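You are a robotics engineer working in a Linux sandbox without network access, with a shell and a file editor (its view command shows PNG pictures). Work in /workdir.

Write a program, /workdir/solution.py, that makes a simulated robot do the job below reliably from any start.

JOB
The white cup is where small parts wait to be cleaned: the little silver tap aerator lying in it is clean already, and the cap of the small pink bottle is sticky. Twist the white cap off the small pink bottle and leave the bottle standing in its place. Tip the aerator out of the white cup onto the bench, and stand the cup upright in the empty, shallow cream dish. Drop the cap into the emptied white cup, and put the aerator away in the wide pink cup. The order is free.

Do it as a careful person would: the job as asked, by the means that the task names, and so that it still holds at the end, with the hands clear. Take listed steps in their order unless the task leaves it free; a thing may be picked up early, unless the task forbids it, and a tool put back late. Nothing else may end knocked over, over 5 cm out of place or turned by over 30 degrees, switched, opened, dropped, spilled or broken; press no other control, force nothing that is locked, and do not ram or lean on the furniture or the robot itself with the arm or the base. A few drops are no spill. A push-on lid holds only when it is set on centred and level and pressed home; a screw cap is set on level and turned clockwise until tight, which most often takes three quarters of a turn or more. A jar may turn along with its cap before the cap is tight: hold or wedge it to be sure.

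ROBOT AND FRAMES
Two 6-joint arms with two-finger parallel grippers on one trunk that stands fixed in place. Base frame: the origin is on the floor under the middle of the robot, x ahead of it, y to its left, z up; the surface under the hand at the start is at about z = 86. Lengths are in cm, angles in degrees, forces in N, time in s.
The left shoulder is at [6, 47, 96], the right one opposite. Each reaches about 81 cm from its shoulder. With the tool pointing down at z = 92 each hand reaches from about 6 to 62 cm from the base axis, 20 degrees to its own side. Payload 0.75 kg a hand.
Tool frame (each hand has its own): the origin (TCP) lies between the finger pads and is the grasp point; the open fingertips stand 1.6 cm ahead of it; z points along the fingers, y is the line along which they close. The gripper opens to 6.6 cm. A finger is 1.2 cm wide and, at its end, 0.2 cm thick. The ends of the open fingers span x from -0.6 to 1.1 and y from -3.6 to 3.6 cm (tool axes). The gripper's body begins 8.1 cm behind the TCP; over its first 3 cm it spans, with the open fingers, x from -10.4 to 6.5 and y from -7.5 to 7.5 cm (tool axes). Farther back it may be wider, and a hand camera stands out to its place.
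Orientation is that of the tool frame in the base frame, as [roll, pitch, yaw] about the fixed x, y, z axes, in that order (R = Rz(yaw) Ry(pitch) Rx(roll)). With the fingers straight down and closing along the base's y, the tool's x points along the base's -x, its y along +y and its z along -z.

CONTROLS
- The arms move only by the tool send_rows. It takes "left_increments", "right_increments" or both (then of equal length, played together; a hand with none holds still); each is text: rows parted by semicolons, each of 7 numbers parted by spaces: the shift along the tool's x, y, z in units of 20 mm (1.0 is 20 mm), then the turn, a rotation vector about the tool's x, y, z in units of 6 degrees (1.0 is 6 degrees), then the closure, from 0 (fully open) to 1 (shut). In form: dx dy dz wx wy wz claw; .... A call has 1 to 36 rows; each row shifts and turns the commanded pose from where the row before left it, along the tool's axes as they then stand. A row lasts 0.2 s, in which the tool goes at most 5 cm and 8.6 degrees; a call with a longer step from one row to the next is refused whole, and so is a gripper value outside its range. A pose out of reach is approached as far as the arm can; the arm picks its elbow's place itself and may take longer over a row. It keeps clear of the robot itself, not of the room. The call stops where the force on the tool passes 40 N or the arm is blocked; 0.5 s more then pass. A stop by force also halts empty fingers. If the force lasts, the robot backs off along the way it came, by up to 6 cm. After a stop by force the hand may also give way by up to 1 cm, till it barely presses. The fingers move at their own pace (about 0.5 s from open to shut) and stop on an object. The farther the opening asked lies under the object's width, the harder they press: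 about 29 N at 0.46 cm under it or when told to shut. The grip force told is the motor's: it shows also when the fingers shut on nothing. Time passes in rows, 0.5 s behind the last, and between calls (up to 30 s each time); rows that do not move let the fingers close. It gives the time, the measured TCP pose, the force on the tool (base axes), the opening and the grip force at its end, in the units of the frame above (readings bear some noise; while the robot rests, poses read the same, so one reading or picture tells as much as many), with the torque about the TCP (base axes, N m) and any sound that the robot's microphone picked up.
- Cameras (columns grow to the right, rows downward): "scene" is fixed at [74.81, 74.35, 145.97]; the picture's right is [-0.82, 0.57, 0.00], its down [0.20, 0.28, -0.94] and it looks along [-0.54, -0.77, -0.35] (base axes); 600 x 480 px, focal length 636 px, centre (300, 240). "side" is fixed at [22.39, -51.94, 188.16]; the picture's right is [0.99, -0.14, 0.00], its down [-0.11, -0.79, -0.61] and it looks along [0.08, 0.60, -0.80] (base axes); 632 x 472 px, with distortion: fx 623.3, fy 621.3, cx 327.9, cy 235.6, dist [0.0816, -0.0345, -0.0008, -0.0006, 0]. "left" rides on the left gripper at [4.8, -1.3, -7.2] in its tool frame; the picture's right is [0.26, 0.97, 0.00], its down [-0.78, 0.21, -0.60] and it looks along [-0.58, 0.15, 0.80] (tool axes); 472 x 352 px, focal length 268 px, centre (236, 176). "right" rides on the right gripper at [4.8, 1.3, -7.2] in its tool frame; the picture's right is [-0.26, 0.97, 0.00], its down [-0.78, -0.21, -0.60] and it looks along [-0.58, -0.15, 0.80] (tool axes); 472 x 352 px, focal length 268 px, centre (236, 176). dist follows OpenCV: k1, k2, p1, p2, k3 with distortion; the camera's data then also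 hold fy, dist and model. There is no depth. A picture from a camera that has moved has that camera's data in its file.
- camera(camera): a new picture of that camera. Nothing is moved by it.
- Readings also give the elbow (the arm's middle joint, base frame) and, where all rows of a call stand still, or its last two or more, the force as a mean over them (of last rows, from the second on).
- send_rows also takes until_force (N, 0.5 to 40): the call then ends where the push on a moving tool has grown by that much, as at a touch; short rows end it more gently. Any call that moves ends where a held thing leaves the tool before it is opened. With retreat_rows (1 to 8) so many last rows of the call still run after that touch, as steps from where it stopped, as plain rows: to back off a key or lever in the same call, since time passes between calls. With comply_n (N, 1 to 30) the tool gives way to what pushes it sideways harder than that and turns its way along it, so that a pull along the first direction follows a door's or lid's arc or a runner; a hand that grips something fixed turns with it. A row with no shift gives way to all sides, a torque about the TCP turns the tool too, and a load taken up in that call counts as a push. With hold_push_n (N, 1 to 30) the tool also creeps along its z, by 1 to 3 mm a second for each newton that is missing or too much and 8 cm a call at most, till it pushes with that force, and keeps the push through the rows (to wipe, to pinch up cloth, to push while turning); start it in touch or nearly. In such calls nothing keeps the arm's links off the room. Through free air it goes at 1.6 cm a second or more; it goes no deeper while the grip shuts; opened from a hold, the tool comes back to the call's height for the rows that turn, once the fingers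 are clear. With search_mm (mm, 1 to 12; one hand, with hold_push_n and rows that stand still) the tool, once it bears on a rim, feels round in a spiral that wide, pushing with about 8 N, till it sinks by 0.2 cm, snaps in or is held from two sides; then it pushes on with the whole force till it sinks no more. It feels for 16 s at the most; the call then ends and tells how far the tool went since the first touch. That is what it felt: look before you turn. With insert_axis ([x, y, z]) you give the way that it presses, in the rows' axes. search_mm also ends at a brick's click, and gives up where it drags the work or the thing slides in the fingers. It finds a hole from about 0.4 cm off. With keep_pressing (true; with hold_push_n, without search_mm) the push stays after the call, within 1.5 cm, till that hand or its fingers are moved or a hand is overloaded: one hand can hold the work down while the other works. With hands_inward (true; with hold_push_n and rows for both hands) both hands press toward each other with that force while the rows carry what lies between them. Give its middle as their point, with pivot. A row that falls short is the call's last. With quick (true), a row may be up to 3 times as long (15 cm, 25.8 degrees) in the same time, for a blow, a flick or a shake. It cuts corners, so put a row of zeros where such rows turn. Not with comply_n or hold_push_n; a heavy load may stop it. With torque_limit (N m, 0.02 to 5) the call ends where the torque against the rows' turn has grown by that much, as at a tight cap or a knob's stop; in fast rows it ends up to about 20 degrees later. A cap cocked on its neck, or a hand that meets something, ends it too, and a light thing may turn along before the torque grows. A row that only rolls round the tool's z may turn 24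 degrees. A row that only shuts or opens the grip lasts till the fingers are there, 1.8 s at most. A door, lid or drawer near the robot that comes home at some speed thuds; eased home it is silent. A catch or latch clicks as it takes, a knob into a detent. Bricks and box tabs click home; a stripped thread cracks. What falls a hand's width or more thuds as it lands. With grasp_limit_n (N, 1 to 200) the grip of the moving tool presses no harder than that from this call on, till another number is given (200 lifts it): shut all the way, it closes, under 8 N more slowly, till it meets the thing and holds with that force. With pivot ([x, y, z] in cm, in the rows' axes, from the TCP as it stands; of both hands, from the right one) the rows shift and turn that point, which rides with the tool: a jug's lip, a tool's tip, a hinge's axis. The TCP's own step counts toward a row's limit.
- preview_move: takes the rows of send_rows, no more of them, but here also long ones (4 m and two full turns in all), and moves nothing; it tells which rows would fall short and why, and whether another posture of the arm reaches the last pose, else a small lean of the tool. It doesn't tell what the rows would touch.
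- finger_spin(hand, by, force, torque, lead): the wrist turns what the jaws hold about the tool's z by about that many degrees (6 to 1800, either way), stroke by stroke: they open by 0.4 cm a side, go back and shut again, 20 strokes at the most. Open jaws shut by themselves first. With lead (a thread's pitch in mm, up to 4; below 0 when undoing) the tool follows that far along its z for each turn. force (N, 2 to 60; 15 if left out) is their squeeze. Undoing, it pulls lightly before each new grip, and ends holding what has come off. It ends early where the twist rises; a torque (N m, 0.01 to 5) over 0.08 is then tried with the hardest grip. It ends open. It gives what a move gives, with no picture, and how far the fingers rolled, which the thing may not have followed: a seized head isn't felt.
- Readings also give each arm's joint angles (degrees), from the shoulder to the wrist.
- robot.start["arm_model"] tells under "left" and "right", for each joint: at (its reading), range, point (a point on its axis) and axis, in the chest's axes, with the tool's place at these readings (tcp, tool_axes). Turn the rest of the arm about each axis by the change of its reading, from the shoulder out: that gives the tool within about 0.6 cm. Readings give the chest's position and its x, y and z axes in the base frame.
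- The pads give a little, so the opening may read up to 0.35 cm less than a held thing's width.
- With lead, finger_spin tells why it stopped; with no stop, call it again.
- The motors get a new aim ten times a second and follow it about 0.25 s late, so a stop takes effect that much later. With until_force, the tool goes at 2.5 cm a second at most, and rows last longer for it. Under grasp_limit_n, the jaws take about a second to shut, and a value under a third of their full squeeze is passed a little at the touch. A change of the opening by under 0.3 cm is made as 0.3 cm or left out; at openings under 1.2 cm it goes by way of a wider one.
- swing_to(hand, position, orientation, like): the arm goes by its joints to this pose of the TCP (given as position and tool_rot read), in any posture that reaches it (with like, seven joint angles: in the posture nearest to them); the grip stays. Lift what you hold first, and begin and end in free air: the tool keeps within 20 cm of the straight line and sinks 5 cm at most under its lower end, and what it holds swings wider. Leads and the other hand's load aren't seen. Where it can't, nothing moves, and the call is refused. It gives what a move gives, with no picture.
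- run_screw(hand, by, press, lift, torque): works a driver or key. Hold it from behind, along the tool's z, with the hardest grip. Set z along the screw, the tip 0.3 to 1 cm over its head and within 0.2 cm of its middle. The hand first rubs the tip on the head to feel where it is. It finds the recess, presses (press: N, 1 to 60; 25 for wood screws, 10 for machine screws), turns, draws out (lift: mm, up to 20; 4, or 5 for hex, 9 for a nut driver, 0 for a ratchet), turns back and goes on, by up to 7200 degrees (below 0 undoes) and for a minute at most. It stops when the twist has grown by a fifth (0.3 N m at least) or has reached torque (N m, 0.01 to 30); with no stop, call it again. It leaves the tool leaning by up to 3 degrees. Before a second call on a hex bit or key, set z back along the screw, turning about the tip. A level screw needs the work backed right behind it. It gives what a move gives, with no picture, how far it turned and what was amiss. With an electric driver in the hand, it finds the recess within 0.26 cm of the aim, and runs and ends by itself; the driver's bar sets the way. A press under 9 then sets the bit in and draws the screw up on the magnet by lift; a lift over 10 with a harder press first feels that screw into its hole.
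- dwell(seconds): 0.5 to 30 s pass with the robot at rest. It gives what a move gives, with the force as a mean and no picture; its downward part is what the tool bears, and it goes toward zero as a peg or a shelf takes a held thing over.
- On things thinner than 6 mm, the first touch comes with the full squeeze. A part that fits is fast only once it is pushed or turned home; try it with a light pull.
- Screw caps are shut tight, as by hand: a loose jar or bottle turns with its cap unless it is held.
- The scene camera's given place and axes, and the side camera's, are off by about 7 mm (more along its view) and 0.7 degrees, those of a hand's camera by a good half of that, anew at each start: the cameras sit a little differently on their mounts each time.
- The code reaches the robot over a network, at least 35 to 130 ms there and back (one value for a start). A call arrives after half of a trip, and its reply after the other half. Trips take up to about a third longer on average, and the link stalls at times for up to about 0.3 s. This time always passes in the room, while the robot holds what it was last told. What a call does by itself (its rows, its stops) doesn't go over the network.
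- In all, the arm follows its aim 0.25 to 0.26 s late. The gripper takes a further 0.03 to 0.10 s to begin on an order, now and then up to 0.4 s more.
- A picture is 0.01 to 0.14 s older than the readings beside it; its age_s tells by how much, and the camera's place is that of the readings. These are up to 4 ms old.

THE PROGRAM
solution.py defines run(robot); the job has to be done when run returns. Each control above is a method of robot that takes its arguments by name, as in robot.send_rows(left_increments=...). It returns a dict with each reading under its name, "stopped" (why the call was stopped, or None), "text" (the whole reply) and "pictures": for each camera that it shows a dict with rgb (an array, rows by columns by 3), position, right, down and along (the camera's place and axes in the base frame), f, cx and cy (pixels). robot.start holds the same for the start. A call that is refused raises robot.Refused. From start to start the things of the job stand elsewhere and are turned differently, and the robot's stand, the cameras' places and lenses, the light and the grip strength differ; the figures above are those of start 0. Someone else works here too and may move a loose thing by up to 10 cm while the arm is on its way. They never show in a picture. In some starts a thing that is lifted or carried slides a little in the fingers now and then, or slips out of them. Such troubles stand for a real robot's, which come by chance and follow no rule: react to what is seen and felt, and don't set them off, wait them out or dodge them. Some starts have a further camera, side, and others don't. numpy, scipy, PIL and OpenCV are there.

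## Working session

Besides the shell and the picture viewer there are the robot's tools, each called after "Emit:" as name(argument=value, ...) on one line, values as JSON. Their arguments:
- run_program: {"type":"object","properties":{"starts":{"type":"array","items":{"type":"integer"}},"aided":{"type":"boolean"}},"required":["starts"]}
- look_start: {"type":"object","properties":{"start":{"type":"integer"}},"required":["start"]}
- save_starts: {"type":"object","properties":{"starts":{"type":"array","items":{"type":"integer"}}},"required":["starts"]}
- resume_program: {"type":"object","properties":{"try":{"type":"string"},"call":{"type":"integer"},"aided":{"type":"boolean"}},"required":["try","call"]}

Start 0 reads:
clock: 0.0
left_position: [30.03, 46.97, 115.85]
left_tool_rot: [179.9, -0.3, -179.9]
left_ft_force: [0.2, -0.4, 0.5]
left_wrist_torque: [0.02, 0.02, 0.01]
left_finger_gap: 6.61
left_grasp_force: 0.0
left_joint angles: [0.1, -19.3, 0.0, 90.8, -0.1, 108.9, 0.1]
left_elbow: [1.71, 46.98, 126.28]
right_position: [30.07, -46.99, 115.86]
right_tool_rot: [179.9, -0.3, 179.8]
right_ft_force: [-0.1, -1.0, 0.1]
right_wrist_torque: [0.0, -0.01, 0.01]
right_finger_gap: 6.61
right_grasp_force: 0.1
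right_joint angles: [0.0, -19.3, 0.0, 90.7, 0.1, 108.9, 0.2]
right_elbow: [1.71, -46.99, 126.3]
chest position: [-0.01, 0.0, 96.01]
chest axes: [[1.0, 0.0, 0.0], [0.0, 1.0, 0.0], [0.0, 0.0, 1.0]]
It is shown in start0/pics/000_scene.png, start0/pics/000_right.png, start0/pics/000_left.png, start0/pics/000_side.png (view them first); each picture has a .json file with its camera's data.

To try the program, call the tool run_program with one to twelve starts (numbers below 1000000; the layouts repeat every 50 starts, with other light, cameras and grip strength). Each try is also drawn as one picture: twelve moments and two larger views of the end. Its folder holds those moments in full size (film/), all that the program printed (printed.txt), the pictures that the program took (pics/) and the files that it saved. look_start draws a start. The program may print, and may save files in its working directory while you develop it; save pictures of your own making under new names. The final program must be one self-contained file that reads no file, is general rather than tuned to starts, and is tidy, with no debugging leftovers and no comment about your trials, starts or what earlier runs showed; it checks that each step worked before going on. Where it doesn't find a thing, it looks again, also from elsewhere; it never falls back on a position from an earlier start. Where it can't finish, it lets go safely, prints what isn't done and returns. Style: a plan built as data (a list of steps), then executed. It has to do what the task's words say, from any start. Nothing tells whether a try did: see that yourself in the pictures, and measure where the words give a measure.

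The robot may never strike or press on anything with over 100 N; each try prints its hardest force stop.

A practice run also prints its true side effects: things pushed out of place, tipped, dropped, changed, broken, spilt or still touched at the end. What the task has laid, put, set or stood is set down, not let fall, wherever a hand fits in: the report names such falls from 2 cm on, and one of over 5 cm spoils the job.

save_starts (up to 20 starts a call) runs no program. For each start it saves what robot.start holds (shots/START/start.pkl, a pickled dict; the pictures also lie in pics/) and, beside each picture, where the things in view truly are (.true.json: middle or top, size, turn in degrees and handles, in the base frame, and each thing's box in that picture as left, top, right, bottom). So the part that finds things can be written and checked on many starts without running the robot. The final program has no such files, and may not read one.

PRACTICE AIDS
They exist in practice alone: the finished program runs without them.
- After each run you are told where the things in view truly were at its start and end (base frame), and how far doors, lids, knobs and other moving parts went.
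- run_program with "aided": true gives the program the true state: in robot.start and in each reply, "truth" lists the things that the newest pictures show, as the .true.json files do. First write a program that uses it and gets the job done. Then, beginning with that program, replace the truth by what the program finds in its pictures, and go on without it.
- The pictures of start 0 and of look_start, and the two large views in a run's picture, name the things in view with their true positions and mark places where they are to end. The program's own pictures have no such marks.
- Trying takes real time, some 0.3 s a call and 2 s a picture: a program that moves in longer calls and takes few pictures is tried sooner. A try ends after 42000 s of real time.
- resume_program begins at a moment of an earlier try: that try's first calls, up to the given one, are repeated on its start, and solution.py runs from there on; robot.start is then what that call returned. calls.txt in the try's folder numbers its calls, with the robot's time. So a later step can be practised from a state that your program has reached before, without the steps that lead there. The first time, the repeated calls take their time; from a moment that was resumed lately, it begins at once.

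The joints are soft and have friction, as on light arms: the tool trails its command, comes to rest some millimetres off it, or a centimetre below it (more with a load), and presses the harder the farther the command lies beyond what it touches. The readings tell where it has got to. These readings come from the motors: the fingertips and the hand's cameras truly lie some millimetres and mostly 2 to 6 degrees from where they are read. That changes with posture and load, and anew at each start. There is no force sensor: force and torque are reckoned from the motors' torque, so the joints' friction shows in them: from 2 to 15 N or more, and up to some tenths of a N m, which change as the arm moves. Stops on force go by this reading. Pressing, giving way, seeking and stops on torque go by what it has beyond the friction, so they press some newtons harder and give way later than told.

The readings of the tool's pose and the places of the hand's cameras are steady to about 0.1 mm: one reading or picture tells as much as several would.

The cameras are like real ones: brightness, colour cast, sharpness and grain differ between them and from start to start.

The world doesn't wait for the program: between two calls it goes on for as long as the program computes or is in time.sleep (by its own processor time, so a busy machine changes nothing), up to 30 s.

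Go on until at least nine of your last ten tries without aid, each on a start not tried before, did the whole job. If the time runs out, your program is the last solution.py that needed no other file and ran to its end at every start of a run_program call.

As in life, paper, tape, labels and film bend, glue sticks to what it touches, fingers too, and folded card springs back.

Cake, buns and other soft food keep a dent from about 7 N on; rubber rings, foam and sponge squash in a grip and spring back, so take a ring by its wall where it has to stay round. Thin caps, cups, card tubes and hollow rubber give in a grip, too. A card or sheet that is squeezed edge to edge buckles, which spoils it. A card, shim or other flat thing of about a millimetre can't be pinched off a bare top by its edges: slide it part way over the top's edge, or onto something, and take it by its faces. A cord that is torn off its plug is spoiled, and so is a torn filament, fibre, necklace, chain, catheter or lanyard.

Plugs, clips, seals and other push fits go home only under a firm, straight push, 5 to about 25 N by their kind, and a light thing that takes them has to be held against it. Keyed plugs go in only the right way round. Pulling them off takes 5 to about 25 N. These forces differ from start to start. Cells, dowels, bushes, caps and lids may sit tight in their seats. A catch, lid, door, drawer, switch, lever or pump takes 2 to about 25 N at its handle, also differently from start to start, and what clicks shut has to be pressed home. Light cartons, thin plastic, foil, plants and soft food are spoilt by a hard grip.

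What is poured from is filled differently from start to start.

```bash
cd /workdir; ls -laR . | head -50; for f in start0/pics/*.json; do echo $f; cat $f; echo; done; nproc; python3 -V; pip list 2>/dev/null
```

```text
.:
total 16
drwxr-xr-x  4 agent agent 4096 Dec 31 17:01 .
drwxr-xr-x 22 root  root  4096 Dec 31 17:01 ..
drwxr-xr-x  2 agent agent 4096 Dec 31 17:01 pics
drwxr-xr-x  3 agent agent 4096 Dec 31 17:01 start0

./pics:
total 8
drwxr-xr-x 2 agent agent 4096 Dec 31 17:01 .
drwxr-xr-x 4 agent agent 4096 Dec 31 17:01 ..

./start0:
total 12
drwxr-xr-x 3 agent agent 4096 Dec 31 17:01 .
drwxr-xr-x 4 agent agent 4096 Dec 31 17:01 ..
drwxr-xr-x 2 agent agent 4096 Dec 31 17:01 pics

./start0/pics:
total 1396
drwxr-xr-x 2 agent agent   4096 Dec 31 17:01 .
drwxr-xr-x 3 agent agent   4096 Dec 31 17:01 ..
-rw-r--r-- 1 agent agent    195 Jan  1  1970 000_left.json
-rw-r--r-- 1 agent agent 237694 Jan  1  1970 000_left.png
-rw-r--r-- 1 agent agent    197 Jan  1  1970 000_right.json
-rw-r--r-- 1 agent agent 272849 Jan  1  1970 000_right.png
-rw-r--r-- 1 agent agent    196 Jan  1  1970 000_scene.json
-rw-r--r-- 1 agent agent 436947 Jan  1  1970 000_scene.png
-rw-r--r-- 1 agent agent    275 Jan  1  1970 000_side.json
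-rw-r--r-- 1 agent agent 447567 Jan  1  1970 000_side.png
start0/pics/000_left.json
{"position": [25.27, 45.67, 123.19], "right": [-0.2572, 0.9663, 0.0028], "down": [0.778, 0.2054, 0.5939], "along": [0.5734, 0.1549, -0.8046], "f": 268.0, "cx": 236.0, "cy": 176.0, "age_s": 0.097}
start0/pics/000_right.json
{"position": [25.31, -45.69, 123.15], "right": [0.2602, 0.9656, 0.0014], "down": [0.777, -0.2102, 0.5933], "along": [0.5733, -0.1532, -0.8049], "f": 268.0, "cx": 236.0, "cy": 176.0, "age_s": 0.077}
start0/pics/000_scene.json
{"position": [74.81, 74.35, 145.97], "right": [-0.8198, 0.5726, 0.0], "down": [0.1981, 0.2836, -0.9383], "along": [-0.5373, -0.7692, -0.3459], "f": 635.8, "cx": 300.0, "cy": 240.0, "age_s": 0.086}
start0/pics/000_side.json
{"position": [22.39, -51.94, 188.16], "right": [0.9906, -0.1371, 0.0], "down": [-0.1091, -0.788, -0.606], "along": [0.0831, 0.6003, -0.7955], "f": 623.3, "cx": 327.9, "cy": 235.6, "fy": 621.3, "dist": [0.0816, -0.0345, -0.0008, -0.0006, 0], "model": "radial", "age_s": 0.091}
2
Python 3.13.15
```

View /workdir/start0/pics/000_scene.png

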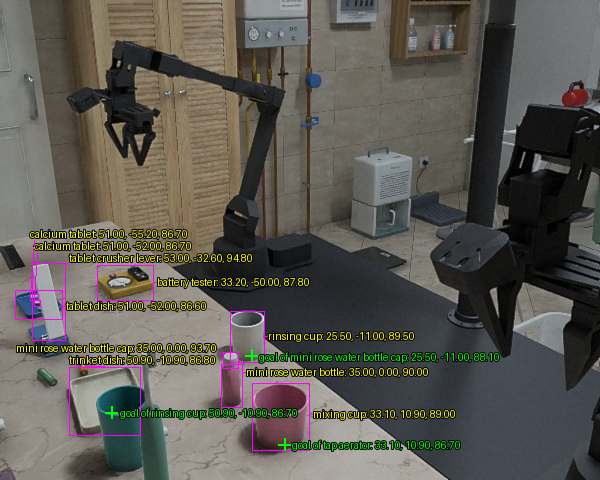

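View /workdir/start0/pics/000_side.png

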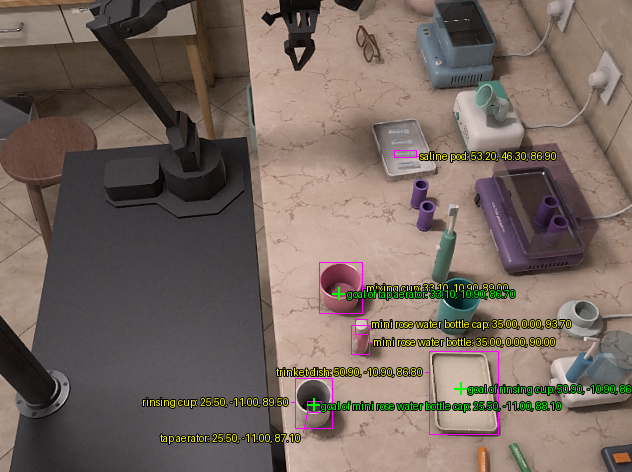

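View /workdir/start0/pics/000_left.png

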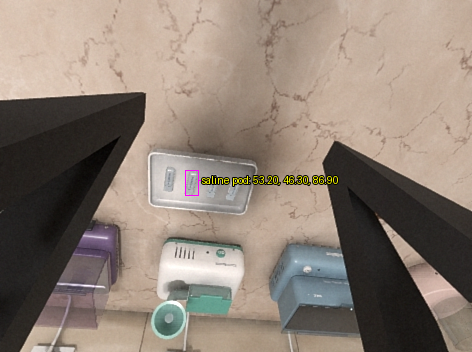

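View /workdir/start0/pics/000_right.png

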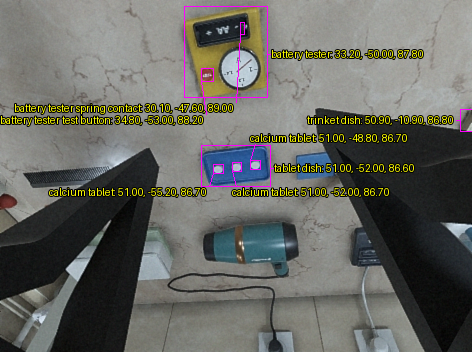

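Emit:
save_starts(starts=[0,1,2,3,4,5,6,7,8,9,10,11,12,13,14,15,16,17,18,19])

```text
shots/0: start.pkl, pics/000_scene.true.json, pics/000_right.true.json, pics/000_left.true.json, pics/000_side.true.json
shots/1: start.pkl, pics/000_scene.true.json, pics/000_right.true.json, pics/000_left.true.json, pics/000_side.true.json
shots/2: start.pkl, pics/000_scene.true.json, pics/000_right.true.json, pics/000_left.true.json, pics/000_side.true.json
shots/3: start.pkl, pics/000_scene.true.json, pics/000_right.true.json, pics/000_left.true.json, pics/000_side.true.json
shots/4: start.pkl, pics/000_scene.true.json, pics/000_right.true.json, pics/000_left.true.json, pics/000_side.true.json
shots/5: start.pkl, pics/000_scene.true.json, pics/000_right.true.json, pics/000_left.true.json, pics/000_side.true.json
shots/6: start.pkl, pics/000_scene.true.json, pics/000_right.true.json, pics/000_left.true.json, pics/000_side.true.json
shots/7: start.pkl, pics/000_scene.true.json, pics/000_right.true.json, pics/000_left.true.json, pics/000_side.true.json
shots/8: start.pkl, pics/000_scene.true.json, pics/000_right.true.json, pics/000_left.true.json, pics/000_side.true.json
shots/9: start.pkl, pics/000_scene.true.json, pics/000_right.true.json, pics/000_left.true.json, pics/000_side.true.json
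shots/10: start.pkl, pics/000_scene.true.json, pics/000_right.true.json, pics/000_left.true.json, pics/000_side.true.json
shots/11: start.pkl, pics/000_scene.true.json, pics/000_right.true.json, pics/000_left.true.json, pics/000_side.true.json
shots/12: start.pkl, pics/000_scene.true.json, pics/000_right.true.json, pics/000_left.true.json, pics/000_side.true.json
shots/13: start.pkl, pics/000_scene.true.json, pics/000_right.true.json, pics/000_left.true.json, pics/000_side.true.json
shots/14: start.pkl, pics/000_scene.true.json, pics/000_right.true.json, pics/000_left.true.json, pics/000_side.true.json
shots/15: start.pkl, pics/000_scene.true.json, pics/000_right.true.json, pics/000_left.true.json, pics/000_side.true.json
shots/16: start.pkl, pics/000_scene.true.json, pics/000_right.true.json, pics/000_left.true.json, pics/000_side.true.json
shots/17: start.pkl, pics/000_scene.true.json, pics/000_right.true.json, pics/000_left.true.json, pics/000_side.true.json
shots/18: start.pkl, pics/000_scene.true.json, pics/000_right.true.json, pics/000_left.true.json, pics/000_side.true.json
shots/19: start.pkl, pics/000_scene.true.json, pics/000_right.true.json, pics/000_left.true.json, pics/000_side.true.json
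```

```bash
cd /workdir; ls -la shots/0 shots/0/pics; cat shots/0/pics/000_side.true.json; echo; python3 -c "
import pickle
d=pickle.load(open('shots/0/start.pkl','rb'))
for k,v in d.items():
    if k=='pictures':
        for c,p in v.items(): print(c,{a:(b if a!='rgb' else b.shape) for a,b in p.items()})
    else: print(k,':',v)
"; python3 -c "
import numpy,scipy,cv2,PIL;print(numpy.__version__,scipy.__version__,cv2.__version__,PIL.__version__)"; python3 -c "import matplotlib" ; python3 -c "import mujoco"; python3 -c "import torch"; python3 -c "import sklearn"; free -g; which gcc g++
```

```text
shots/0:
total 2712
drwxr-xr-x  3 agent agent    4096 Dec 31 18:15 .
drwxr-xr-x 22 agent agent    4096 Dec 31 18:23 ..
drwxr-xr-x  2 agent agent    4096 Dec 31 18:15 pics
-rw-r--r--  1 agent agent 2760900 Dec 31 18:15 start.pkl

shots/0/pics:
total 1412
drwxr-xr-x 2 agent agent   4096 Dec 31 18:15 .
drwxr-xr-x 3 agent agent   4096 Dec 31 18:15 ..
-rw-r--r-- 1 agent agent    195 Jan  1  1970 000_left.json
-rw-r--r-- 1 agent agent 248851 Jan  1  1970 000_left.png
-rw-r--r-- 1 agent agent   2356 Jan  1  1970 000_left.true.json
-rw-r--r-- 1 agent agent    197 Jan  1  1970 000_right.json
-rw-r--r-- 1 agent agent 273879 Jan  1  1970 000_right.png
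-rw-r--r-- 1 agent agent   2552 Jan  1  1970 000_right.true.json
-rw-r--r-- 1 agent agent    196 Jan  1  1970 000_scene.json
-rw-r--r-- 1 agent agent 430550 Jan  1  1970 000_scene.png
-rw-r--r-- 1 agent agent   2607 Jan  1  1970 000_scene.true.json
-rw-r--r-- 1 agent agent    275 Jan  1  1970 000_side.json
-rw-r--r-- 1 agent agent 444175 Jan  1  1970 000_side.png
-rw-r--r-- 1 agent agent   2530 Jan  1  1970 000_side.true.json
{"time_s": 0.0, "things": [{"name": "mini rose water bottle", "centre": [35.0, 0.0, 90.0], "size": [3.0, 2.9, 8.0], "yaw": -90.0, "tilt": 0, "foot_top_z": [86.0, 94.0], "box": [351, 325, 369, 354]}, {"name": "rinsing cup", "centre": [25.5, -11.0, 89.5], "size": [6.0, 6.0, 7.0], "yaw": -115.0, "tilt": 0, "foot_top_z": [86.0, 93.0], "box": [295, 378, 332, 428]}, {"name": "care bench front strip", "top": [33.0, 12.0, 86.0], "size": [212.0, 24.0], "yaw": -90.0}, {"name": "trinket dish", "centre": [50.9, -10.9, 86.8], "size": [14.0, 10.0, 1.6], "yaw": 81.0, "tilt": 0, "foot_top_z": [86.0, 87.6], "box": [429, 351, 498, 434]}, {"name": "mini rose water bottle cap", "centre": [35.0, 0.0, 93.7], "size": [2.2, 2.2, 1.5], "yaw": -90.0, "tilt": 0, "foot_top_z": [92.9, 94.4], "box": [355, 319, 367, 334]}, {"name": "tap aerator", "centre": [25.5, -11.0, 87.1], "size": [2.4, 2.3, 1.4], "yaw": -115.0, "tilt": 0, "foot_top_z": [86.4, 87.8], "box": [307, 401, 321, 412]}, {"name": "mixing cup", "centre": [33.1, 10.9, 89.0], "size": [8.0, 8.0, 6.0], "yaw": 147.0, "tilt": 0, "foot_top_z": [86.0, 92.0], "box": [319, 262, 362, 313]}, {"name": "battery tester spring contact", "centre": [30.1, -47.6, 89.0], "moves": "slides", "axis": [0.0, 1.0, 0.0], "now": -0.0, "shut_open": [0.0, 0.3]}, {"name": "battery tester test button", "centre": [34.8, -53.0, 88.2], "handles": [[34.8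, -53.0, 88.4]], "moves": "slides", "axis": [0.0, 0.0, -1.0], "now": -0.0, "shut_open": [0.0, 0.2]}, {"name": "battery tester", "centre": [33.2, -50.0, 87.8], "size": [9.0, 9.5, 3.6], "yaw": -90.0, "tilt": 0, "foot_top_z": [86.0, 89.6]}, {"name": "tablet crusher lever", "centre": [53.0, -32.6, 94.8], "handles": [[53.0, -34.4, 100.3]], "moves": "turns", "axis": [1.0, 0.0, 0.0], "pivot": [53.0, -30.6, 89.6], "now": -70.0, "shut_open": [-70.0, 8.0]}, {"name": "calcium tablet", "centre": [51.0, -48.8, 86.7], "size": [1.6, 1.6, 0.7], "yaw": -90.0, "tilt": 0, "foot_top_z": [86.4, 87.1]}, {"name": "calcium tablet", "centre": [51.0, -52.0, 86.7], "size": [1.6, 1.6, 0.7], "yaw": -90.0, "tilt": 0, "foot_top_z": [86.4, 87.1]}, {"name": "tablet dish", "centre": [51.0, -52.0, 86.6], "size": [11.0, 7.0, 1.2], "yaw": -90.0, "tilt": 0, "foot_top_z": [86.0, 87.2]}, {"name": "calcium tablet", "centre": [51.0, -55.2, 86.7], "size": [1.6, 1.6, 0.7], "yaw": -90.0, "tilt": 0, "foot_top_z": [86.4, 87.1]}, {"name": "saline pod", "centre": [53.2, 46.3, 86.9], "size": [4.8, 1.4, 1.1], "yaw": -3.0, "tilt": 0, "foot_top_z": [86.4, 87.5], "box": [394, 150, 416, 157]}]}
stopped : None
text : clock: 0.0
left_position: [30.03, 46.97, 115.85]
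left_tool_rot: [179.9, -0.3, -179.9]
left_ft_force: [0.2, -0.4, 0.5]
left_wrist_torque: [0.02, 0.02, 0.01]
left_finger_gap: 6.61
left_grasp_force: 0.0
left_joint angles: [0.1, -19.3, 0.0, 90.8, -0.1, 108.9, 0.1]
left_elbow: [1.71, 46.98, 126.28]
right_position: [30.07, -46.99, 115.86]
right_tool_rot: [179.9, -0.3, 179.8]
right_ft_force: [-0.1, -1.0, 0.1]
right_wrist_torque: [0.0, -0.01, 0.01]
right_finger_gap: 6.61
right_grasp_force: 0.1
right_joint angles: [0.0, -19.3, 0.0, 90.7, 0.1, 108.9, 0.2]
right_elbow: [1.71, -46.99, 126.3]
chest position: [-0.01, 0.0, 96.01]
chest axes: [[1.0, 0.0, 0.0], [0.0, 1.0, 0.0], [0.0, 0.0, 1.0]]
clock : 0.0
left_position : [30.03, 46.97, 115.85]
left_tool_rot : [179.9, -0.3, -179.9]
left_ft_force : [0.2, -0.4, 0.5]
left_wrist_torque : [0.02, 0.02, 0.01]
left_finger_gap : 6.61
left_grasp_force : 0.0
left_joint angles : [0.1, -19.3, 0.0, 90.8, -0.1, 108.9, 0.1]
left_elbow : [1.71, 46.98, 126.28]
right_position : [30.07, -46.99, 115.86]
right_tool_rot : [179.9, -0.3, 179.8]
right_ft_force : [-0.1, -1.0, 0.1]
right_wrist_torque : [0.0, -0.01, 0.01]
right_finger_gap : 6.61
right_grasp_force : 0.1
right_joint angles : [0.0, -19.3, 0.0, 90.7, 0.1, 108.9, 0.2]
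right_elbow : [1.71, -46.99, 126.3]
chest position : [-0.01, 0.0, 96.01]
chest axes : [[1.0, 0.0, 0.0], [0.0, 1.0, 0.0], [0.0, 0.0, 1.0]]
scene {'position': array([ 74.81,  74.35, 145.97]), 'right': array([-0.8198,  0.5726,  0.    ]), 'down': array([ 0.1981,  0.2836, -0.9383]), 'along': array([-0.5373, -0.7692, -0.3459]), 'f': 635.8, 'cx': 300.0, 'cy': 240.0, 'age_s': 0.086, 'rgb': (480, 600, 3)}
right {'position': array([ 25.31, -45.69, 123.15]), 'right': array([0.2602, 0.9656, 0.0014]), 'down': array([ 0.777 , -0.2102,  0.5933]), 'along': array([ 0.5733, -0.1532, -0.8049]), 'f': 268.0, 'cx': 236.0, 'cy': 176.0, 'age_s': 0.077, 'rgb': (352, 472, 3)}
left {'position': array([ 25.27,  45.67, 123.19]), 'right': array([-0.2572,  0.9663,  0.0028]), 'down': array([0.778 , 0.2054, 0.5939]), 'along': array([ 0.5734,  0.1549, -0.8046]), 'f': 268.0, 'cx': 236.0, 'cy': 176.0, 'age_s': 0.097, 'rgb': (352, 472, 3)}
side {'position': array([ 22.39, -51.94, 188.16]), 'right': array([ 0.9906, -0.1371,  0.    ]), 'down': array([-0.1091, -0.788 , -0.606 ]), 'along': array([ 0.0831,  0.6003, -0.7955]), 'f': 623.3, 'cx': 327.9, 'cy': 235.6, 'fy': 621.3, 'dist': array([ 0.0816, -0.0345, -0.0008, -0.0006,  0.    ]), 'model': 'radial', 'age_s': 0.091, 'rgb': (472, 632, 3)}
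arm_model : {'left': {'at': [0.1, -19.32, 0.0, 90.77, -0.08, 108.87, 0.13], 'range': [[-175.0, 175.0], [-104.0, 70.0], [0.0, 0.0], [2.0, 178.0], [-175.0, 175.0], [-105.0, 126.0], [-175.0, 175.0]], 'point': [[6.0, 47.0, -4.8], [6.0, 47.0, 0.0], [6.0, 47.0, 0.0], [1.69, 47.01, 30.28], [20.65, 46.97, 36.64], [30.13, 46.96, 39.82], [30.07, 46.97, 29.35]], 'axis': [[0.0, 0.0, -1.0], [0.0018, 1.0, 0.0], [0.0, 0.0, 0.0], [0.0018, 1.0, 0.0], [-0.9481, 0.0017, -0.3181], [0.0013, 1.0, 0.0013], [0.0057, -0.0013, 1.0]], 'slides': [False, False, False, False, False, False, False], 'tcp': [30.03, 46.98, 19.85], 'tool_axes': [[-1.0, -0.0017, 0.0049], [-0.0017, 1.0, 0.0013], [-0.0049, 0.0013, -1.0]]}, 'right': {'at': [-0.04, -19.29, 0.0, 90.7, 0.13, 108.9, 0.17], 'range': [[-175.0, 175.0], [-104.0, 70.0], [0.0, 0.0], [2.0, 178.0], [-175.0, 175.0], [-105.0, 126.0], [-175.0, 175.0]], 'point': [[6.0, -47.0, -4.81], [6.0, -47.0, 0.0], [6.0, -47.0, 0.0], [1.71, -47.0, 30.28], [20.67, -47.01, 36.66], [30.15, -47.02, 39.85], [30.09, -47.0, 29.37]], 'axis': [[0.0, 0.0, 1.0], [0.0007, 1.0, 0.0], [0.0, 0.0, 0.0], [0.0007, 1.0, 0.0], [0.9478, -0.0007, 0.3188], [0.0, 1.0, 0.0021], [-0.0053, 0.0021, -1.0]], 'slides': [False, False, False, False, False, False, False], 'tcp': [30.05, -46.98, 19.87], 'tool_axes': [[-1.0, 0.0038, 0.0046], [0.0038, 1.0, 0.002], [-0.0045, 0.0021, -1.0]]}}
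2.3.5 1.16.1 4.12.0 12.3.0
               total        used        free      shared  buff/cache   available
Mem:               3           0           3           0           0           3
Swap:              0           0           0Traceback (most recent call last):
  File "<string>", line 1, in <module>
    import matplotlib
ModuleNotFoundError: No module named 'matplotlib'
Traceback (most recent call last):
  File "<string>", line 1, in <module>
    import torch
ModuleNotFoundError: No module named 'torch'
Traceback (most recent call last):
  File "<string>", line 1, in <module>
    import sklearn
ModuleNotFoundError: No module named 'sklearn'
which: no gcc in (/usr/local/sbin:/usr/local/bin:/usr/sbin:/usr/bin:/sbin:/bin)
which: no g++ in (/usr/local/sbin:/usr/local/bin:/usr/sbin:/usr/bin:/sbin:/bin)
```

```bash
cd /workdir; mkdir -p dev view; cat > dev/common.py <<'E'
import pickle, json, glob, os, numpy as np, cv2
def load(s):
    d=pickle.load(open(f'/workdir/shots/{s}/start.pkl','rb'))
    T={}
    for f in glob.glob(f'/workdir/shots/{s}/pics/*.true.json'):
        for t in json.load(open(f))['things']:
            T.setdefault(t['name'],t)
    return d,T
def sheet(ims,cols,name,scale=1):
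    h=max(i.shape[0] for i in ims); w=max(i.shape[1] for i in ims)
    rows=(len(ims)+cols-1)//cols
    S=np.zeros((rows*h,cols*w,3),np.uint8)
    for k,i in enumerate(ims):
        S[k//cols*h:k//cols*h+i.shape[0],k%cols*w:k%cols*w+i.shape[1]]=i
    if scale!=1: S=cv2.resize(S,None,fx=scale,fy=scale,interpolation=cv2.INTER_AREA if scale<1 else cv2.INTER_CUBIC)
    cv2.imwrite('/workdir/view/'+name,S[...,::-1])
E
cat > dev/list.py <<'E'
from common import *
import sys
for s in sorted(int(x) for x in os.listdir('/workdir/shots')):
    d,T=load(s)
    o=f"{s:2d} {'side' if 'side' in d['pictures'] else '    '} "
    for n in ['mini rose water bottle','mini rose water bottle cap','rinsing cup','tap aerator','mixing cup','trinket dish']:
        t=T.get(n)
        o+=f"| {t['centre']} {t['size']} " if t else '| none '
    print(o, T['trinket dish']['yaw'], T.get('care bench front strip'), d['left_position'],d['chest position'], np.round(d['pictures']['scene']['position']))
E
cd dev; python3 list.py; python3 -c "
from common import *
sheet([load(s)[0]['pictures']['scene']['rgb'] for s in range(1,10)],3,'a.png')
"
```

```text
 0 side | [35.0, 0.0, 90.0] [3.0, 2.9, 8.0] | [35.0, 0.0, 93.7] [2.2, 2.2, 1.5] | [25.5, -11.0, 89.5] [6.0, 6.0, 7.0] | [25.5, -11.0, 87.1] [2.4, 2.3, 1.4] | [33.1, 10.9, 89.0] [8.0, 8.0, 6.0] | [50.9, -10.9, 86.8] [14.0, 10.0, 1.6]  81.0 {'name': 'care bench front strip', 'top': [33.0, 12.0, 86.0], 'size': [212.0, 24.0], 'yaw': -90.0} [30.03, 46.97, 115.85] [-0.01, 0.0, 96.01] [ 75.  74. 146.]
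 1 side | [35.0, -5.0, 90.0] [3.0, 2.9, 8.0] | [35.0, -5.0, 93.7] [2.2, 2.2, 1.5] | [39.1, -33.8, 89.5] [6.0, 6.0, 7.0] | [39.1, -33.8, 87.1] [2.4, 2.3, 1.4] | [36.5, 7.7, 89.0] [8.0, 8.0, 6.0] | [51.3, -16.4, 86.8] [14.0, 10.0, 1.6]  171.0 {'name': 'care bench front strip', 'top': [33.0, 7.0, 86.0], 'size': [212.0, 24.0], 'yaw': -90.0} [30.01, 46.98, 115.77] [0.01, -0.01, 96.0] [ 14. -86. 135.]
 2 side | [35.0, 0.0, 90.0] [3.0, 2.9, 8.0] | [35.0, 0.0, 93.7] [2.2, 2.2, 1.5] | [35.9, -7.5, 89.5] [6.0, 6.0, 7.0] | none | [34.2, 17.3, 89.0] [8.0, 8.0, 6.0] | [53.5, -13.2, 86.8] [14.0, 10.0, 1.6]  -173.0 {'name': 'care bench front strip', 'top': [33.0, 12.0, 86.0], 'size': [212.0, 24.0], 'yaw': -90.0} [30.03, 46.97, 115.85] [0.0, -0.0, 95.99] [ 12. -87. 127.]
 3 side | [40.0, -5.0, 90.0] [3.0, 2.9, 8.0] | [40.0, -5.0, 93.7] [2.2, 2.2, 1.5] | [29.0, -28.7, 89.5] [6.0, 6.0, 7.0] | [29.0, -28.7, 87.1] [2.4, 2.3, 1.4] | [42.7, 15.1, 89.0] [8.0, 8.0, 6.0] | [52.4, -15.3, 86.8] [14.0, 10.0, 1.6]  -70.0 {'name': 'care bench front strip', 'top': [38.0, 7.0, 86.0], 'size': [212.0, 24.0], 'yaw': -90.0} [30.05, 47.03, 115.83] [0.01, -0.02, 96.01] [ 60.  84. 141.]
 4 side | [40.0, 0.0, 90.0] [3.0, 2.9, 8.0] | [40.0, 0.0, 93.7] [2.2, 2.2, 1.5] | [35.6, -9.5, 89.5] [6.0, 6.0, 7.0] | none | [43.9, 12.6, 89.0] [8.0, 8.0, 6.0] | [60.9, -10.3, 86.8] [14.0, 10.0, 1.6]  -51.0 {'name': 'care bench front strip', 'top': [38.0, 12.0, 86.0], 'size': [212.0, 24.0], 'yaw': -90.0} [30.03, 47.05, 115.83] [0.01, -0.02, 95.99] [ 70. -85. 136.]
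 5 side | [35.0, 0.0, 90.0] [3.0, 2.9, 8.0] | [35.0, 0.0, 93.7] [2.2, 2.2, 1.5] | [28.9, -17.7, 89.5] [6.0, 6.0, 7.0] | none | [36.0, 14.7, 89.0] [8.0, 8.0, 6.0] | [54.0, -11.0, 86.8] [14.0, 10.0, 1.6]  11.0 {'name': 'care bench front strip', 'top': [33.0, 12.0, 86.0], 'size': [212.0, 24.0], 'yaw': -90.0} [30.03, 47.02, 115.78] [-0.01, -0.0, 96.01] [ 57. -87. 131.]
 6 side | [40.0, -10.0, 90.0] [3.0, 2.9, 8.0] | [40.0, -10.0, 93.7] [2.2, 2.2, 1.5] | [42.5, -22.1, 89.5] [6.0, 6.0, 7.0] | [42.5, -22.1, 87.1] [2.4, 2.3, 1.4] | [40.0, 15.9, 89.0] [8.0, 8.0, 6.0] | [60.3, -20.2, 86.8] [14.0, 10.0, 1.6]  -131.0 {'name': 'care bench front strip', 'top': [38.0, 2.0, 86.0], 'size': [212.0, 24.0], 'yaw': -90.0} [30.05, 46.98, 115.8] [0.01, 0.0, 96.01] [ 77.  84. 127.]
 7 side | [40.0, -5.0, 90.0] [3.0, 2.9, 8.0] | [40.0, -5.0, 93.7] [2.2, 2.2, 1.5] | [46.3, -14.1, 89.5] [6.0, 6.0, 7.0] | [46.3, -14.1, 87.1] [2.4, 2.3, 1.4] | [39.8, 24.8, 89.0] [8.0, 8.0, 6.0] | [60.2, -16.0, 86.8] [14.0, 10.0, 1.6]  -19.0 {'name': 'care bench front strip', 'top': [38.0, 7.0, 86.0], 'size': [212.0, 24.0], 'yaw': -90.0} [30.05, 47.06, 115.8] [-0.01, -0.03, 95.99] [ 77. -82. 136.]
 8 side | [40.0, -10.0, 90.0] [3.0, 2.9, 8.0] | [40.0, -10.0, 93.7] [2.2, 2.2, 1.5] | [33.6, -31.2, 89.5] [6.0, 6.0, 7.0] | [33.6, -31.2, 87.1] [2.4, 2.3, 1.4] | [44.8, 0.0, 89.0] [8.0, 8.0, 6.0] | [53.1, -22.9, 86.8] [14.0, 10.0, 1.6]  -168.0 {'name': 'care bench front strip', 'top': [38.0, 2.0, 86.0], 'size': [212.0, 24.0], 'yaw': -90.0} [30.03, 47.02, 115.81] [0.01, -0.0, 95.98] [ 62. -83. 143.]
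 9 side | [40.0, -10.0, 90.0] [3.0, 2.9, 8.0] | [40.0, -10.0, 93.7] [2.2, 2.2, 1.5] | [30.9, -17.7, 89.5] [6.0, 6.0, 7.0] | [30.9, -17.7, 87.1] [2.4, 2.3, 1.4] | [46.4, 7.1, 89.0] [8.0, 8.0, 6.0] | [52.7, -20.6, 86.8] [14.0, 10.0, 1.6]  1.0 {'name': 'care bench front strip', 'top': [38.0, 2.0, 86.0], 'size': [212.0, 24.0], 'yaw': -90.0} [30.06, 46.96, 115.76] [-0.01, 0.02, 96.0] [-36. -50. 138.]
10 side | [40.0, -10.0, 90.0] [3.0, 2.9, 8.0] | [40.0, -10.0, 93.7] [2.2, 2.2, 1.5] | [40.3, -23.5, 89.5] [6.0, 6.0, 7.0] | [40.3, -23.5, 87.1] [2.4, 2.3, 1.4] | [37.7, 3.1, 89.0] [8.0, 8.0, 6.0] | [62.4, -18.5, 86.8] [14.0, 10.0, 1.6]  3.0 {'name': 'care bench front strip', 'top': [38.0, 2.0, 86.0], 'size': [212.0, 24.0], 'yaw': -90.0} [30.02, 46.97, 115.79] [-0.0, -0.01, 96.02] [ 31. -88. 140.]
11 side | [35.0, -5.0, 90.0] [3.0, 2.9, 8.0] | [35.0, -5.0, 93.7] [2.2, 2.2, 1.5] | [30.7, -16.6, 89.5] [6.0, 6.0, 7.0] | none | [36.1, 7.8, 89.0] [8.0, 8.0, 6.0] | [48.3, -14.9, 86.8] [14.0, 10.0, 1.6]  -93.0 {'name': 'care bench front strip', 'top': [33.0, 7.0, 86.0], 'size': [212.0, 24.0], 'yaw': -90.0} [30.04, 47.0, 115.82] [0.02, 0.02, 96.01] [ 11. -87. 133.]
12 side | [35.0, -5.0, 90.0] [3.0, 2.9, 8.0] | [35.0, -5.0, 93.7] [2.2, 2.2, 1.5] | [41.9, -25.1, 89.5] [6.0, 6.0, 7.0] | [41.9, -25.1, 87.1] [2.4, 2.3, 1.4] | [39.0, 18.9, 89.0] [8.0, 8.0, 6.0] | [56.9, -17.0, 86.8] [14.0, 10.0, 1.6]  -89.0 {'name': 'care bench front strip', 'top': [33.0, 7.0, 86.0], 'size': [212.0, 24.0], 'yaw': -90.0} [30.01, 46.98, 115.79] [0.01, -0.01, 96.02] [ 68. -82. 137.]
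13 side | [40.0, -5.0, 90.0] [3.0, 2.9, 8.0] | [40.0, -5.0, 93.7] [2.2, 2.2, 1.5] | [34.3, -30.2, 89.5] [6.0, 6.0, 7.0] | [34.3, -30.2, 87.1] [2.4, 2.3, 1.4] | [37.1, 20.9, 89.0] [8.0, 8.0, 6.0] | [60.0, -18.5, 86.8] [14.0, 10.0, 1.6]  179.0 {'name': 'care bench front strip', 'top': [38.0, 7.0, 86.0], 'size': [212.0, 24.0], 'yaw': -90.0} [30.06, 47.01, 115.77] [-0.01, 0.0, 96.02] [ 76.  79. 146.]
14 side | [40.0, -10.0, 90.0] [3.0, 2.9, 8.0] | [40.0, -10.0, 93.7] [2.2, 2.2, 1.5] | [32.7, -16.0, 89.5] [6.0, 6.0, 7.0] | [32.7, -16.0, 87.1] [2.4, 2.3, 1.4] | [48.8, -1.0, 89.0] [8.0, 8.0, 6.0] | [56.2, -21.4, 86.8] [14.0, 10.0, 1.6]  -84.0 {'name': 'care bench front strip', 'top': [38.0, 2.0, 86.0], 'size': [212.0, 24.0], 'yaw': -90.0} [30.01, 46.98, 115.8] [0.01, 0.01, 96.0] [ 80. -80. 128.]
15 side | [35.0, -10.0, 90.0] [3.0, 2.9, 8.0] | [35.0, -10.0, 93.7] [2.2, 2.2, 1.5] | [35.5, -22.3, 89.5] [6.0, 6.0, 7.0] | [35.5, -22.3, 87.1] [2.4, 2.3, 1.4] | [43.8, 8.5, 89.0] [8.0, 8.0, 6.0] | [56.4, -20.4, 86.8] [14.0, 10.0, 1.6]  19.0 {'name': 'care bench front strip', 'top': [33.0, 2.0, 86.0], 'size': [212.0, 24.0], 'yaw': -90.0} [30.04, 46.93, 115.77] [-0.02, 0.02, 95.99] [ 17.  -6. 203.]
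16 side | [35.0, -5.0, 90.0] [3.0, 2.9, 8.0] | [35.0, -5.0, 93.7] [2.2, 2.2, 1.5] | [41.4, -32.2, 89.5] [6.0, 6.0, 7.0] | [41.4, -32.2, 87.1] [2.4, 2.3, 1.4] | [38.0, 21.1, 89.0] [8.0, 8.0, 6.0] | [45.3, -17.3, 86.8] [14.0, 10.0, 1.6]  14.0 {'name': 'care bench front strip', 'top': [33.0, 7.0, 86.0], 'size': [212.0, 24.0], 'yaw': -90.0} [30.05, 46.98, 115.82] [0.01, 0.0, 96.0] [ 71.  79. 137.]
17 side | [40.0, -5.0, 90.0] [3.0, 2.9, 8.0] | [40.0, -5.0, 93.7] [2.2, 2.2, 1.5] | [29.3, -11.1, 89.5] [6.0, 6.0, 7.0] | none | [42.4, 7.5, 89.0] [8.0, 8.0, 6.0] | [50.8, -16.3, 86.8] [14.0, 10.0, 1.6]  -81.0 {'name': 'care bench front strip', 'top': [38.0, 7.0, 86.0], 'size': [212.0, 24.0], 'yaw': -90.0} [30.07, 46.96, 115.74] [-0.0, -0.01, 96.01] [   0. -120.  133.]
18 side | [40.0, 0.0, 90.0] [3.0, 2.9, 8.0] | [40.0, 0.0, 93.7] [2.2, 2.2, 1.5] | [36.0, -22.7, 89.5] [6.0, 6.0, 7.0] | none | [44.2, 8.6, 89.0] [8.0, 8.0, 6.0] | [57.6, -7.9, 86.8] [14.0, 10.0, 1.6]  179.0 {'name': 'care bench front strip', 'top': [38.0, 12.0, 86.0], 'size': [212.0, 24.0], 'yaw': -90.0} [30.04, 46.99, 115.82] [0.0, -0.0, 96.01] [ 55. -85. 143.]
19 side | [35.0, 0.0, 90.0] [3.0, 2.9, 8.0] | [35.0, 0.0, 93.7] [2.2, 2.2, 1.5] | [24.5, -24.4, 89.5] [6.0, 6.0, 7.0] | [24.5, -24.4, 87.1] [2.4, 2.3, 1.4] | [30.5, 17.6, 89.0] [8.0, 8.0, 6.0] | [46.2, -10.0, 86.8] [14.0, 10.0, 1.6]  171.0 {'name': 'care bench front strip', 'top': [33.0, 12.0, 86.0], 'size': [212.0, 24.0], 'yaw': -90.0} [30.04, 46.96, 115.81] [-0.01, 0.03, 95.99] [ 68.  82. 130.]
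```

View /workdir/view/a.png

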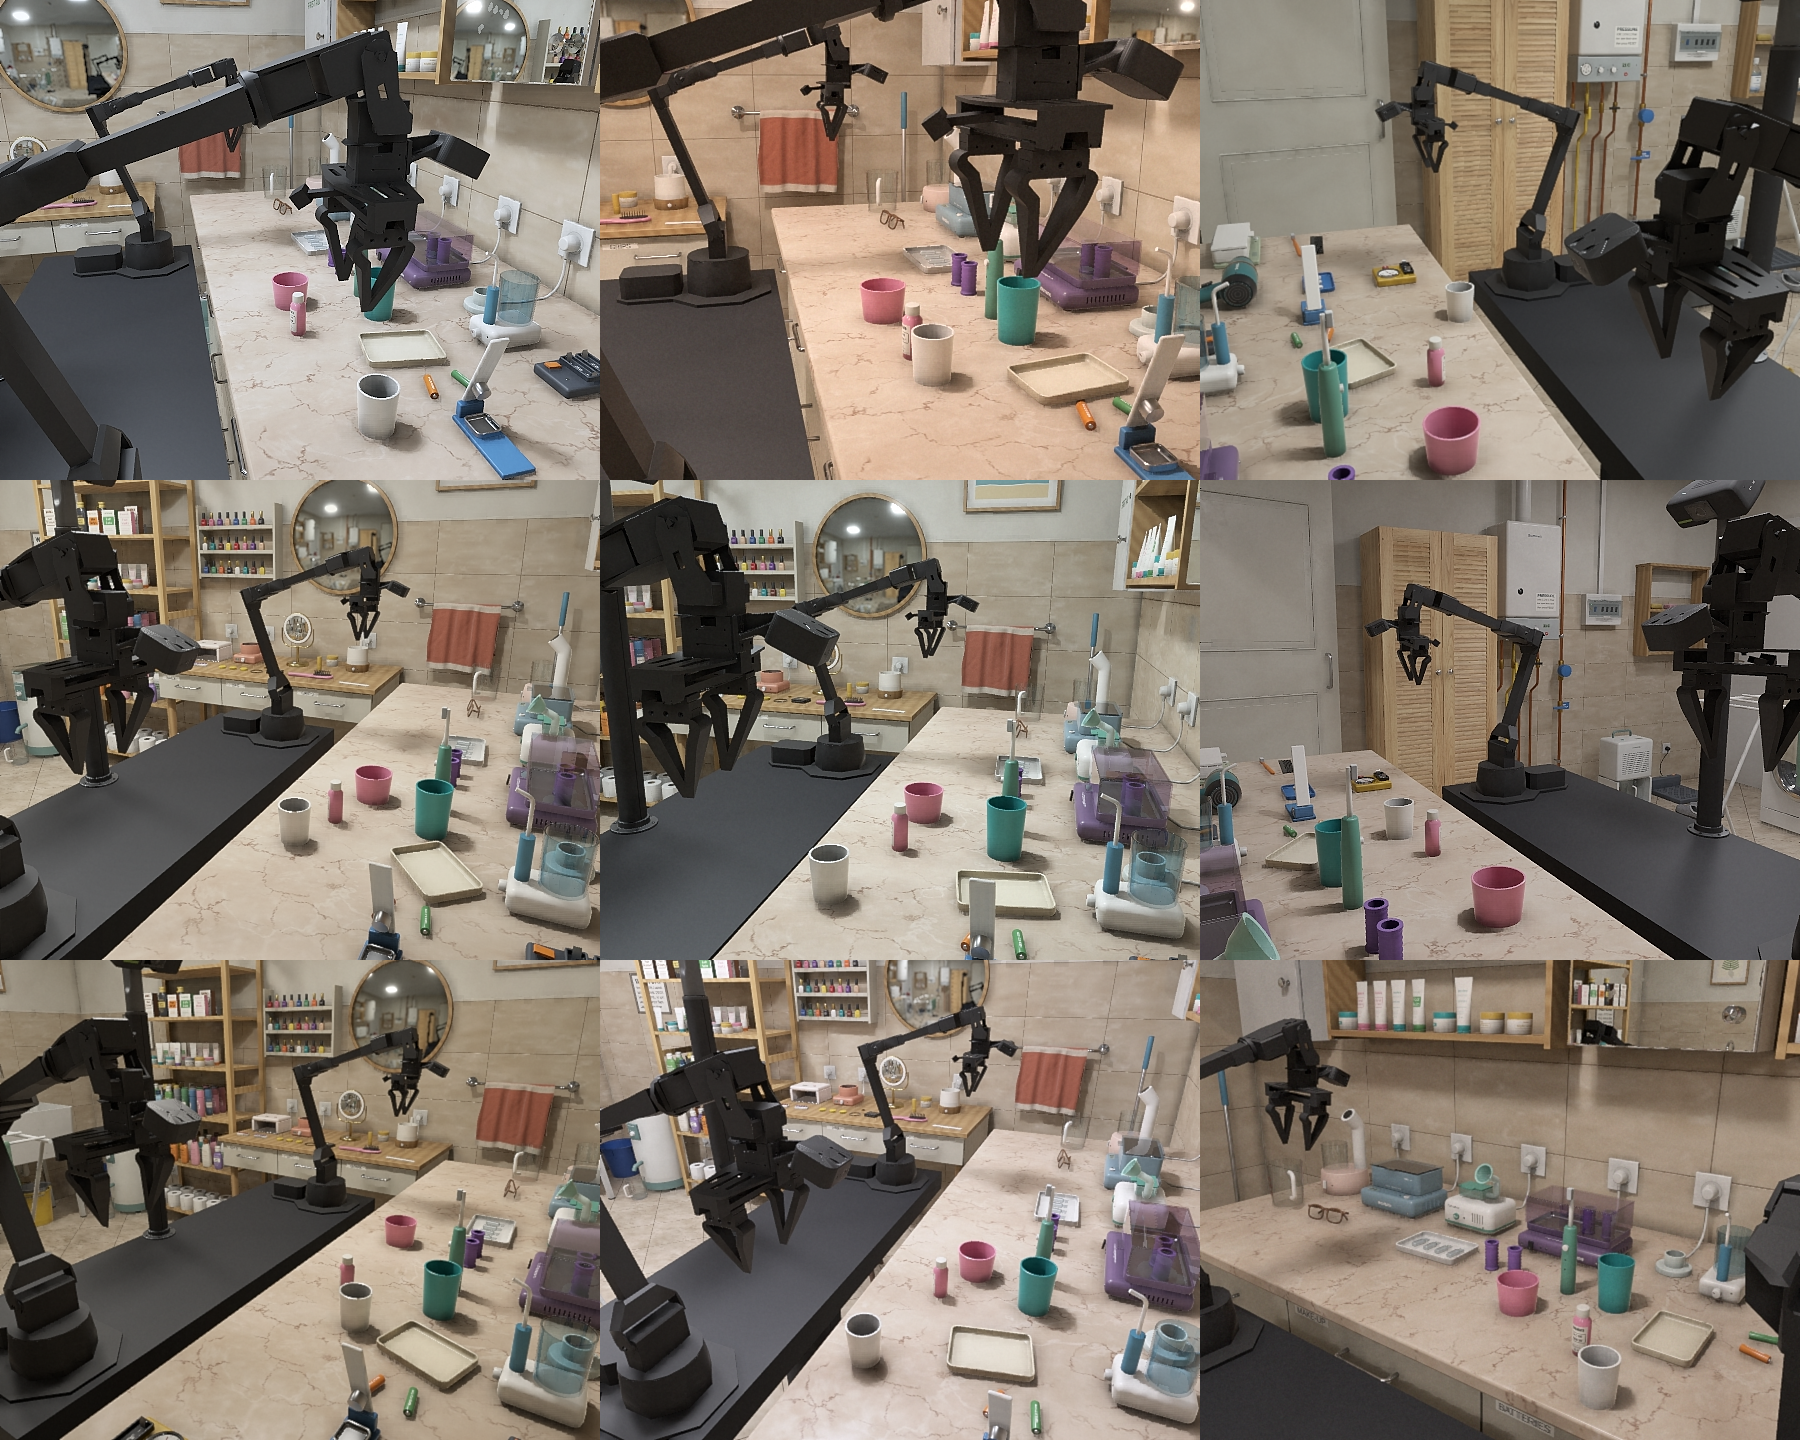

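```bash
cd /workdir/dev; python3 -c "
from common import *
sheet([load(s)[0]['pictures']['side']['rgb'] for s in range(1,10)],3,'a.png')
sheet([load(s)[0]['pictures']['side']['rgb'] for s in range(10,19)],3,'b.png')
for s in range(20):
    p=load(s)[0]['pictures']['side']; print(s,p['position'],p['along'],p['f'],p['rgb'].shape,p.get('model'),p.get('dist'))
"
```

```text
0 [ 22.39 -51.94 188.16] [ 0.0831  0.6003 -0.7955] 623.3 (472, 632, 3) radial [ 0.0816 -0.0345 -0.0008 -0.0006  0.    ]
1 [ 42.08  63.88 178.48] [-0.162  -0.6995 -0.696 ] 637.5 (472, 632, 3) radial [ 0.0816 -0.0345 -0.0008 -0.0006  0.    ]
2 [ 78.62  53.79 172.85] [-0.4957 -0.5742 -0.6516] 637.5 (472, 632, 3) radial [ 0.0816 -0.0345 -0.0008 -0.0006  0.    ]
3 [ 75.35 -38.63 186.86] [-0.4099  0.396  -0.8217] 451.2 (472, 632, 3) radial [ 0.0816 -0.0345 -0.0008 -0.0006  0.    ]
4 [ 51.06  56.61 185.6 ] [-0.1659 -0.5466 -0.8208] 637.5 (472, 632, 3) radial [ 0.0816 -0.0345 -0.0008 -0.0006  0.    ]
5 [ -8.43 -61.49 165.29] [ 0.4683  0.6591 -0.5884] 530.9 (472, 632, 3) radial [ 0.0816 -0.0345 -0.0008 -0.0006  0.    ]
6 [ -3.27 -32.75 188.11] [ 0.4451  0.359  -0.8204] 637.5 (472, 632, 3) radial [ 0.0816 -0.0345 -0.0008 -0.0006  0.    ]
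7 [ 70.98 -69.89 215.54] [-0.3086  0.4672 -0.8286] 630.1 (472, 632, 3) radial [ 0.0816 -0.0345 -0.0008 -0.0006  0.    ]
8 [ 60.97  48.4  188.02] [-0.2856 -0.529  -0.7991] 637.5 (472, 632, 3) radial [ 0.0816 -0.0345 -0.0008 -0.0006  0.    ]
9 [ 16.11 -49.75 187.67] [ 0.2019  0.5278 -0.825 ] 637.5 (472, 632, 3) radial [ 0.0816 -0.0345 -0.0008 -0.0006  0.    ]
10 [ -0.92 -41.88 184.25] [ 0.4166  0.4491 -0.7904] 637.5 (472, 632, 3) radial [ 0.0816 -0.0345 -0.0008 -0.0006  0.    ]
11 [ -9.43  60.76 168.06] [ 0.5182 -0.5839 -0.6249] 637.5 (472, 632, 3) radial [ 0.0816 -0.0345 -0.0008 -0.0006  0.    ]
12 [ 33.44 -59.69 182.71] [-0.0037  0.6202 -0.7844] 519.4 (472, 632, 3) radial [ 0.0816 -0.0345 -0.0008 -0.0006  0.    ]
13 [ 76.22 -47.36 183.89] [-0.4186  0.4349 -0.7973] 423.1 (472, 632, 3) radial [ 0.0816 -0.0345 -0.0008 -0.0006  0.    ]
14 [ 25.01 -62.9  179.33] [ 0.1266  0.6539 -0.7459] 575.9 (472, 632, 3) radial [ 0.0816 -0.0345 -0.0008 -0.0006  0.    ]
15 [-21.42 -40.65 171.17] [ 0.6532  0.391  -0.6484] 526.5 (472, 632, 3) radial [ 0.0816 -0.0345 -0.0008 -0.0006  0.    ]
16 [-15.07 -53.33 171.49] [ 0.5093  0.5689 -0.6458] 577.9 (472, 632, 3) radial [ 0.0816 -0.0345 -0.0008 -0.0006  0.    ]
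17 [ 42.82  75.85 164.01] [-0.1378 -0.8194 -0.5564] 637.5 (472, 632, 3) radial [ 0.0816 -0.0345 -0.0008 -0.0006  0.    ]
18 [  5.33  55.88 178.93] [ 0.3173 -0.4981 -0.807 ] 568.7 (472, 632, 3) radial [ 0.0816 -0.0345 -0.0008 -0.0006  0.    ]
19 [ 13.87 -51.   187.38] [ 0.143   0.5505 -0.8225] 522.0 (472, 632, 3) radial [ 0.0816 -0.0345 -0.0008 -0.0006  0.    ]
```

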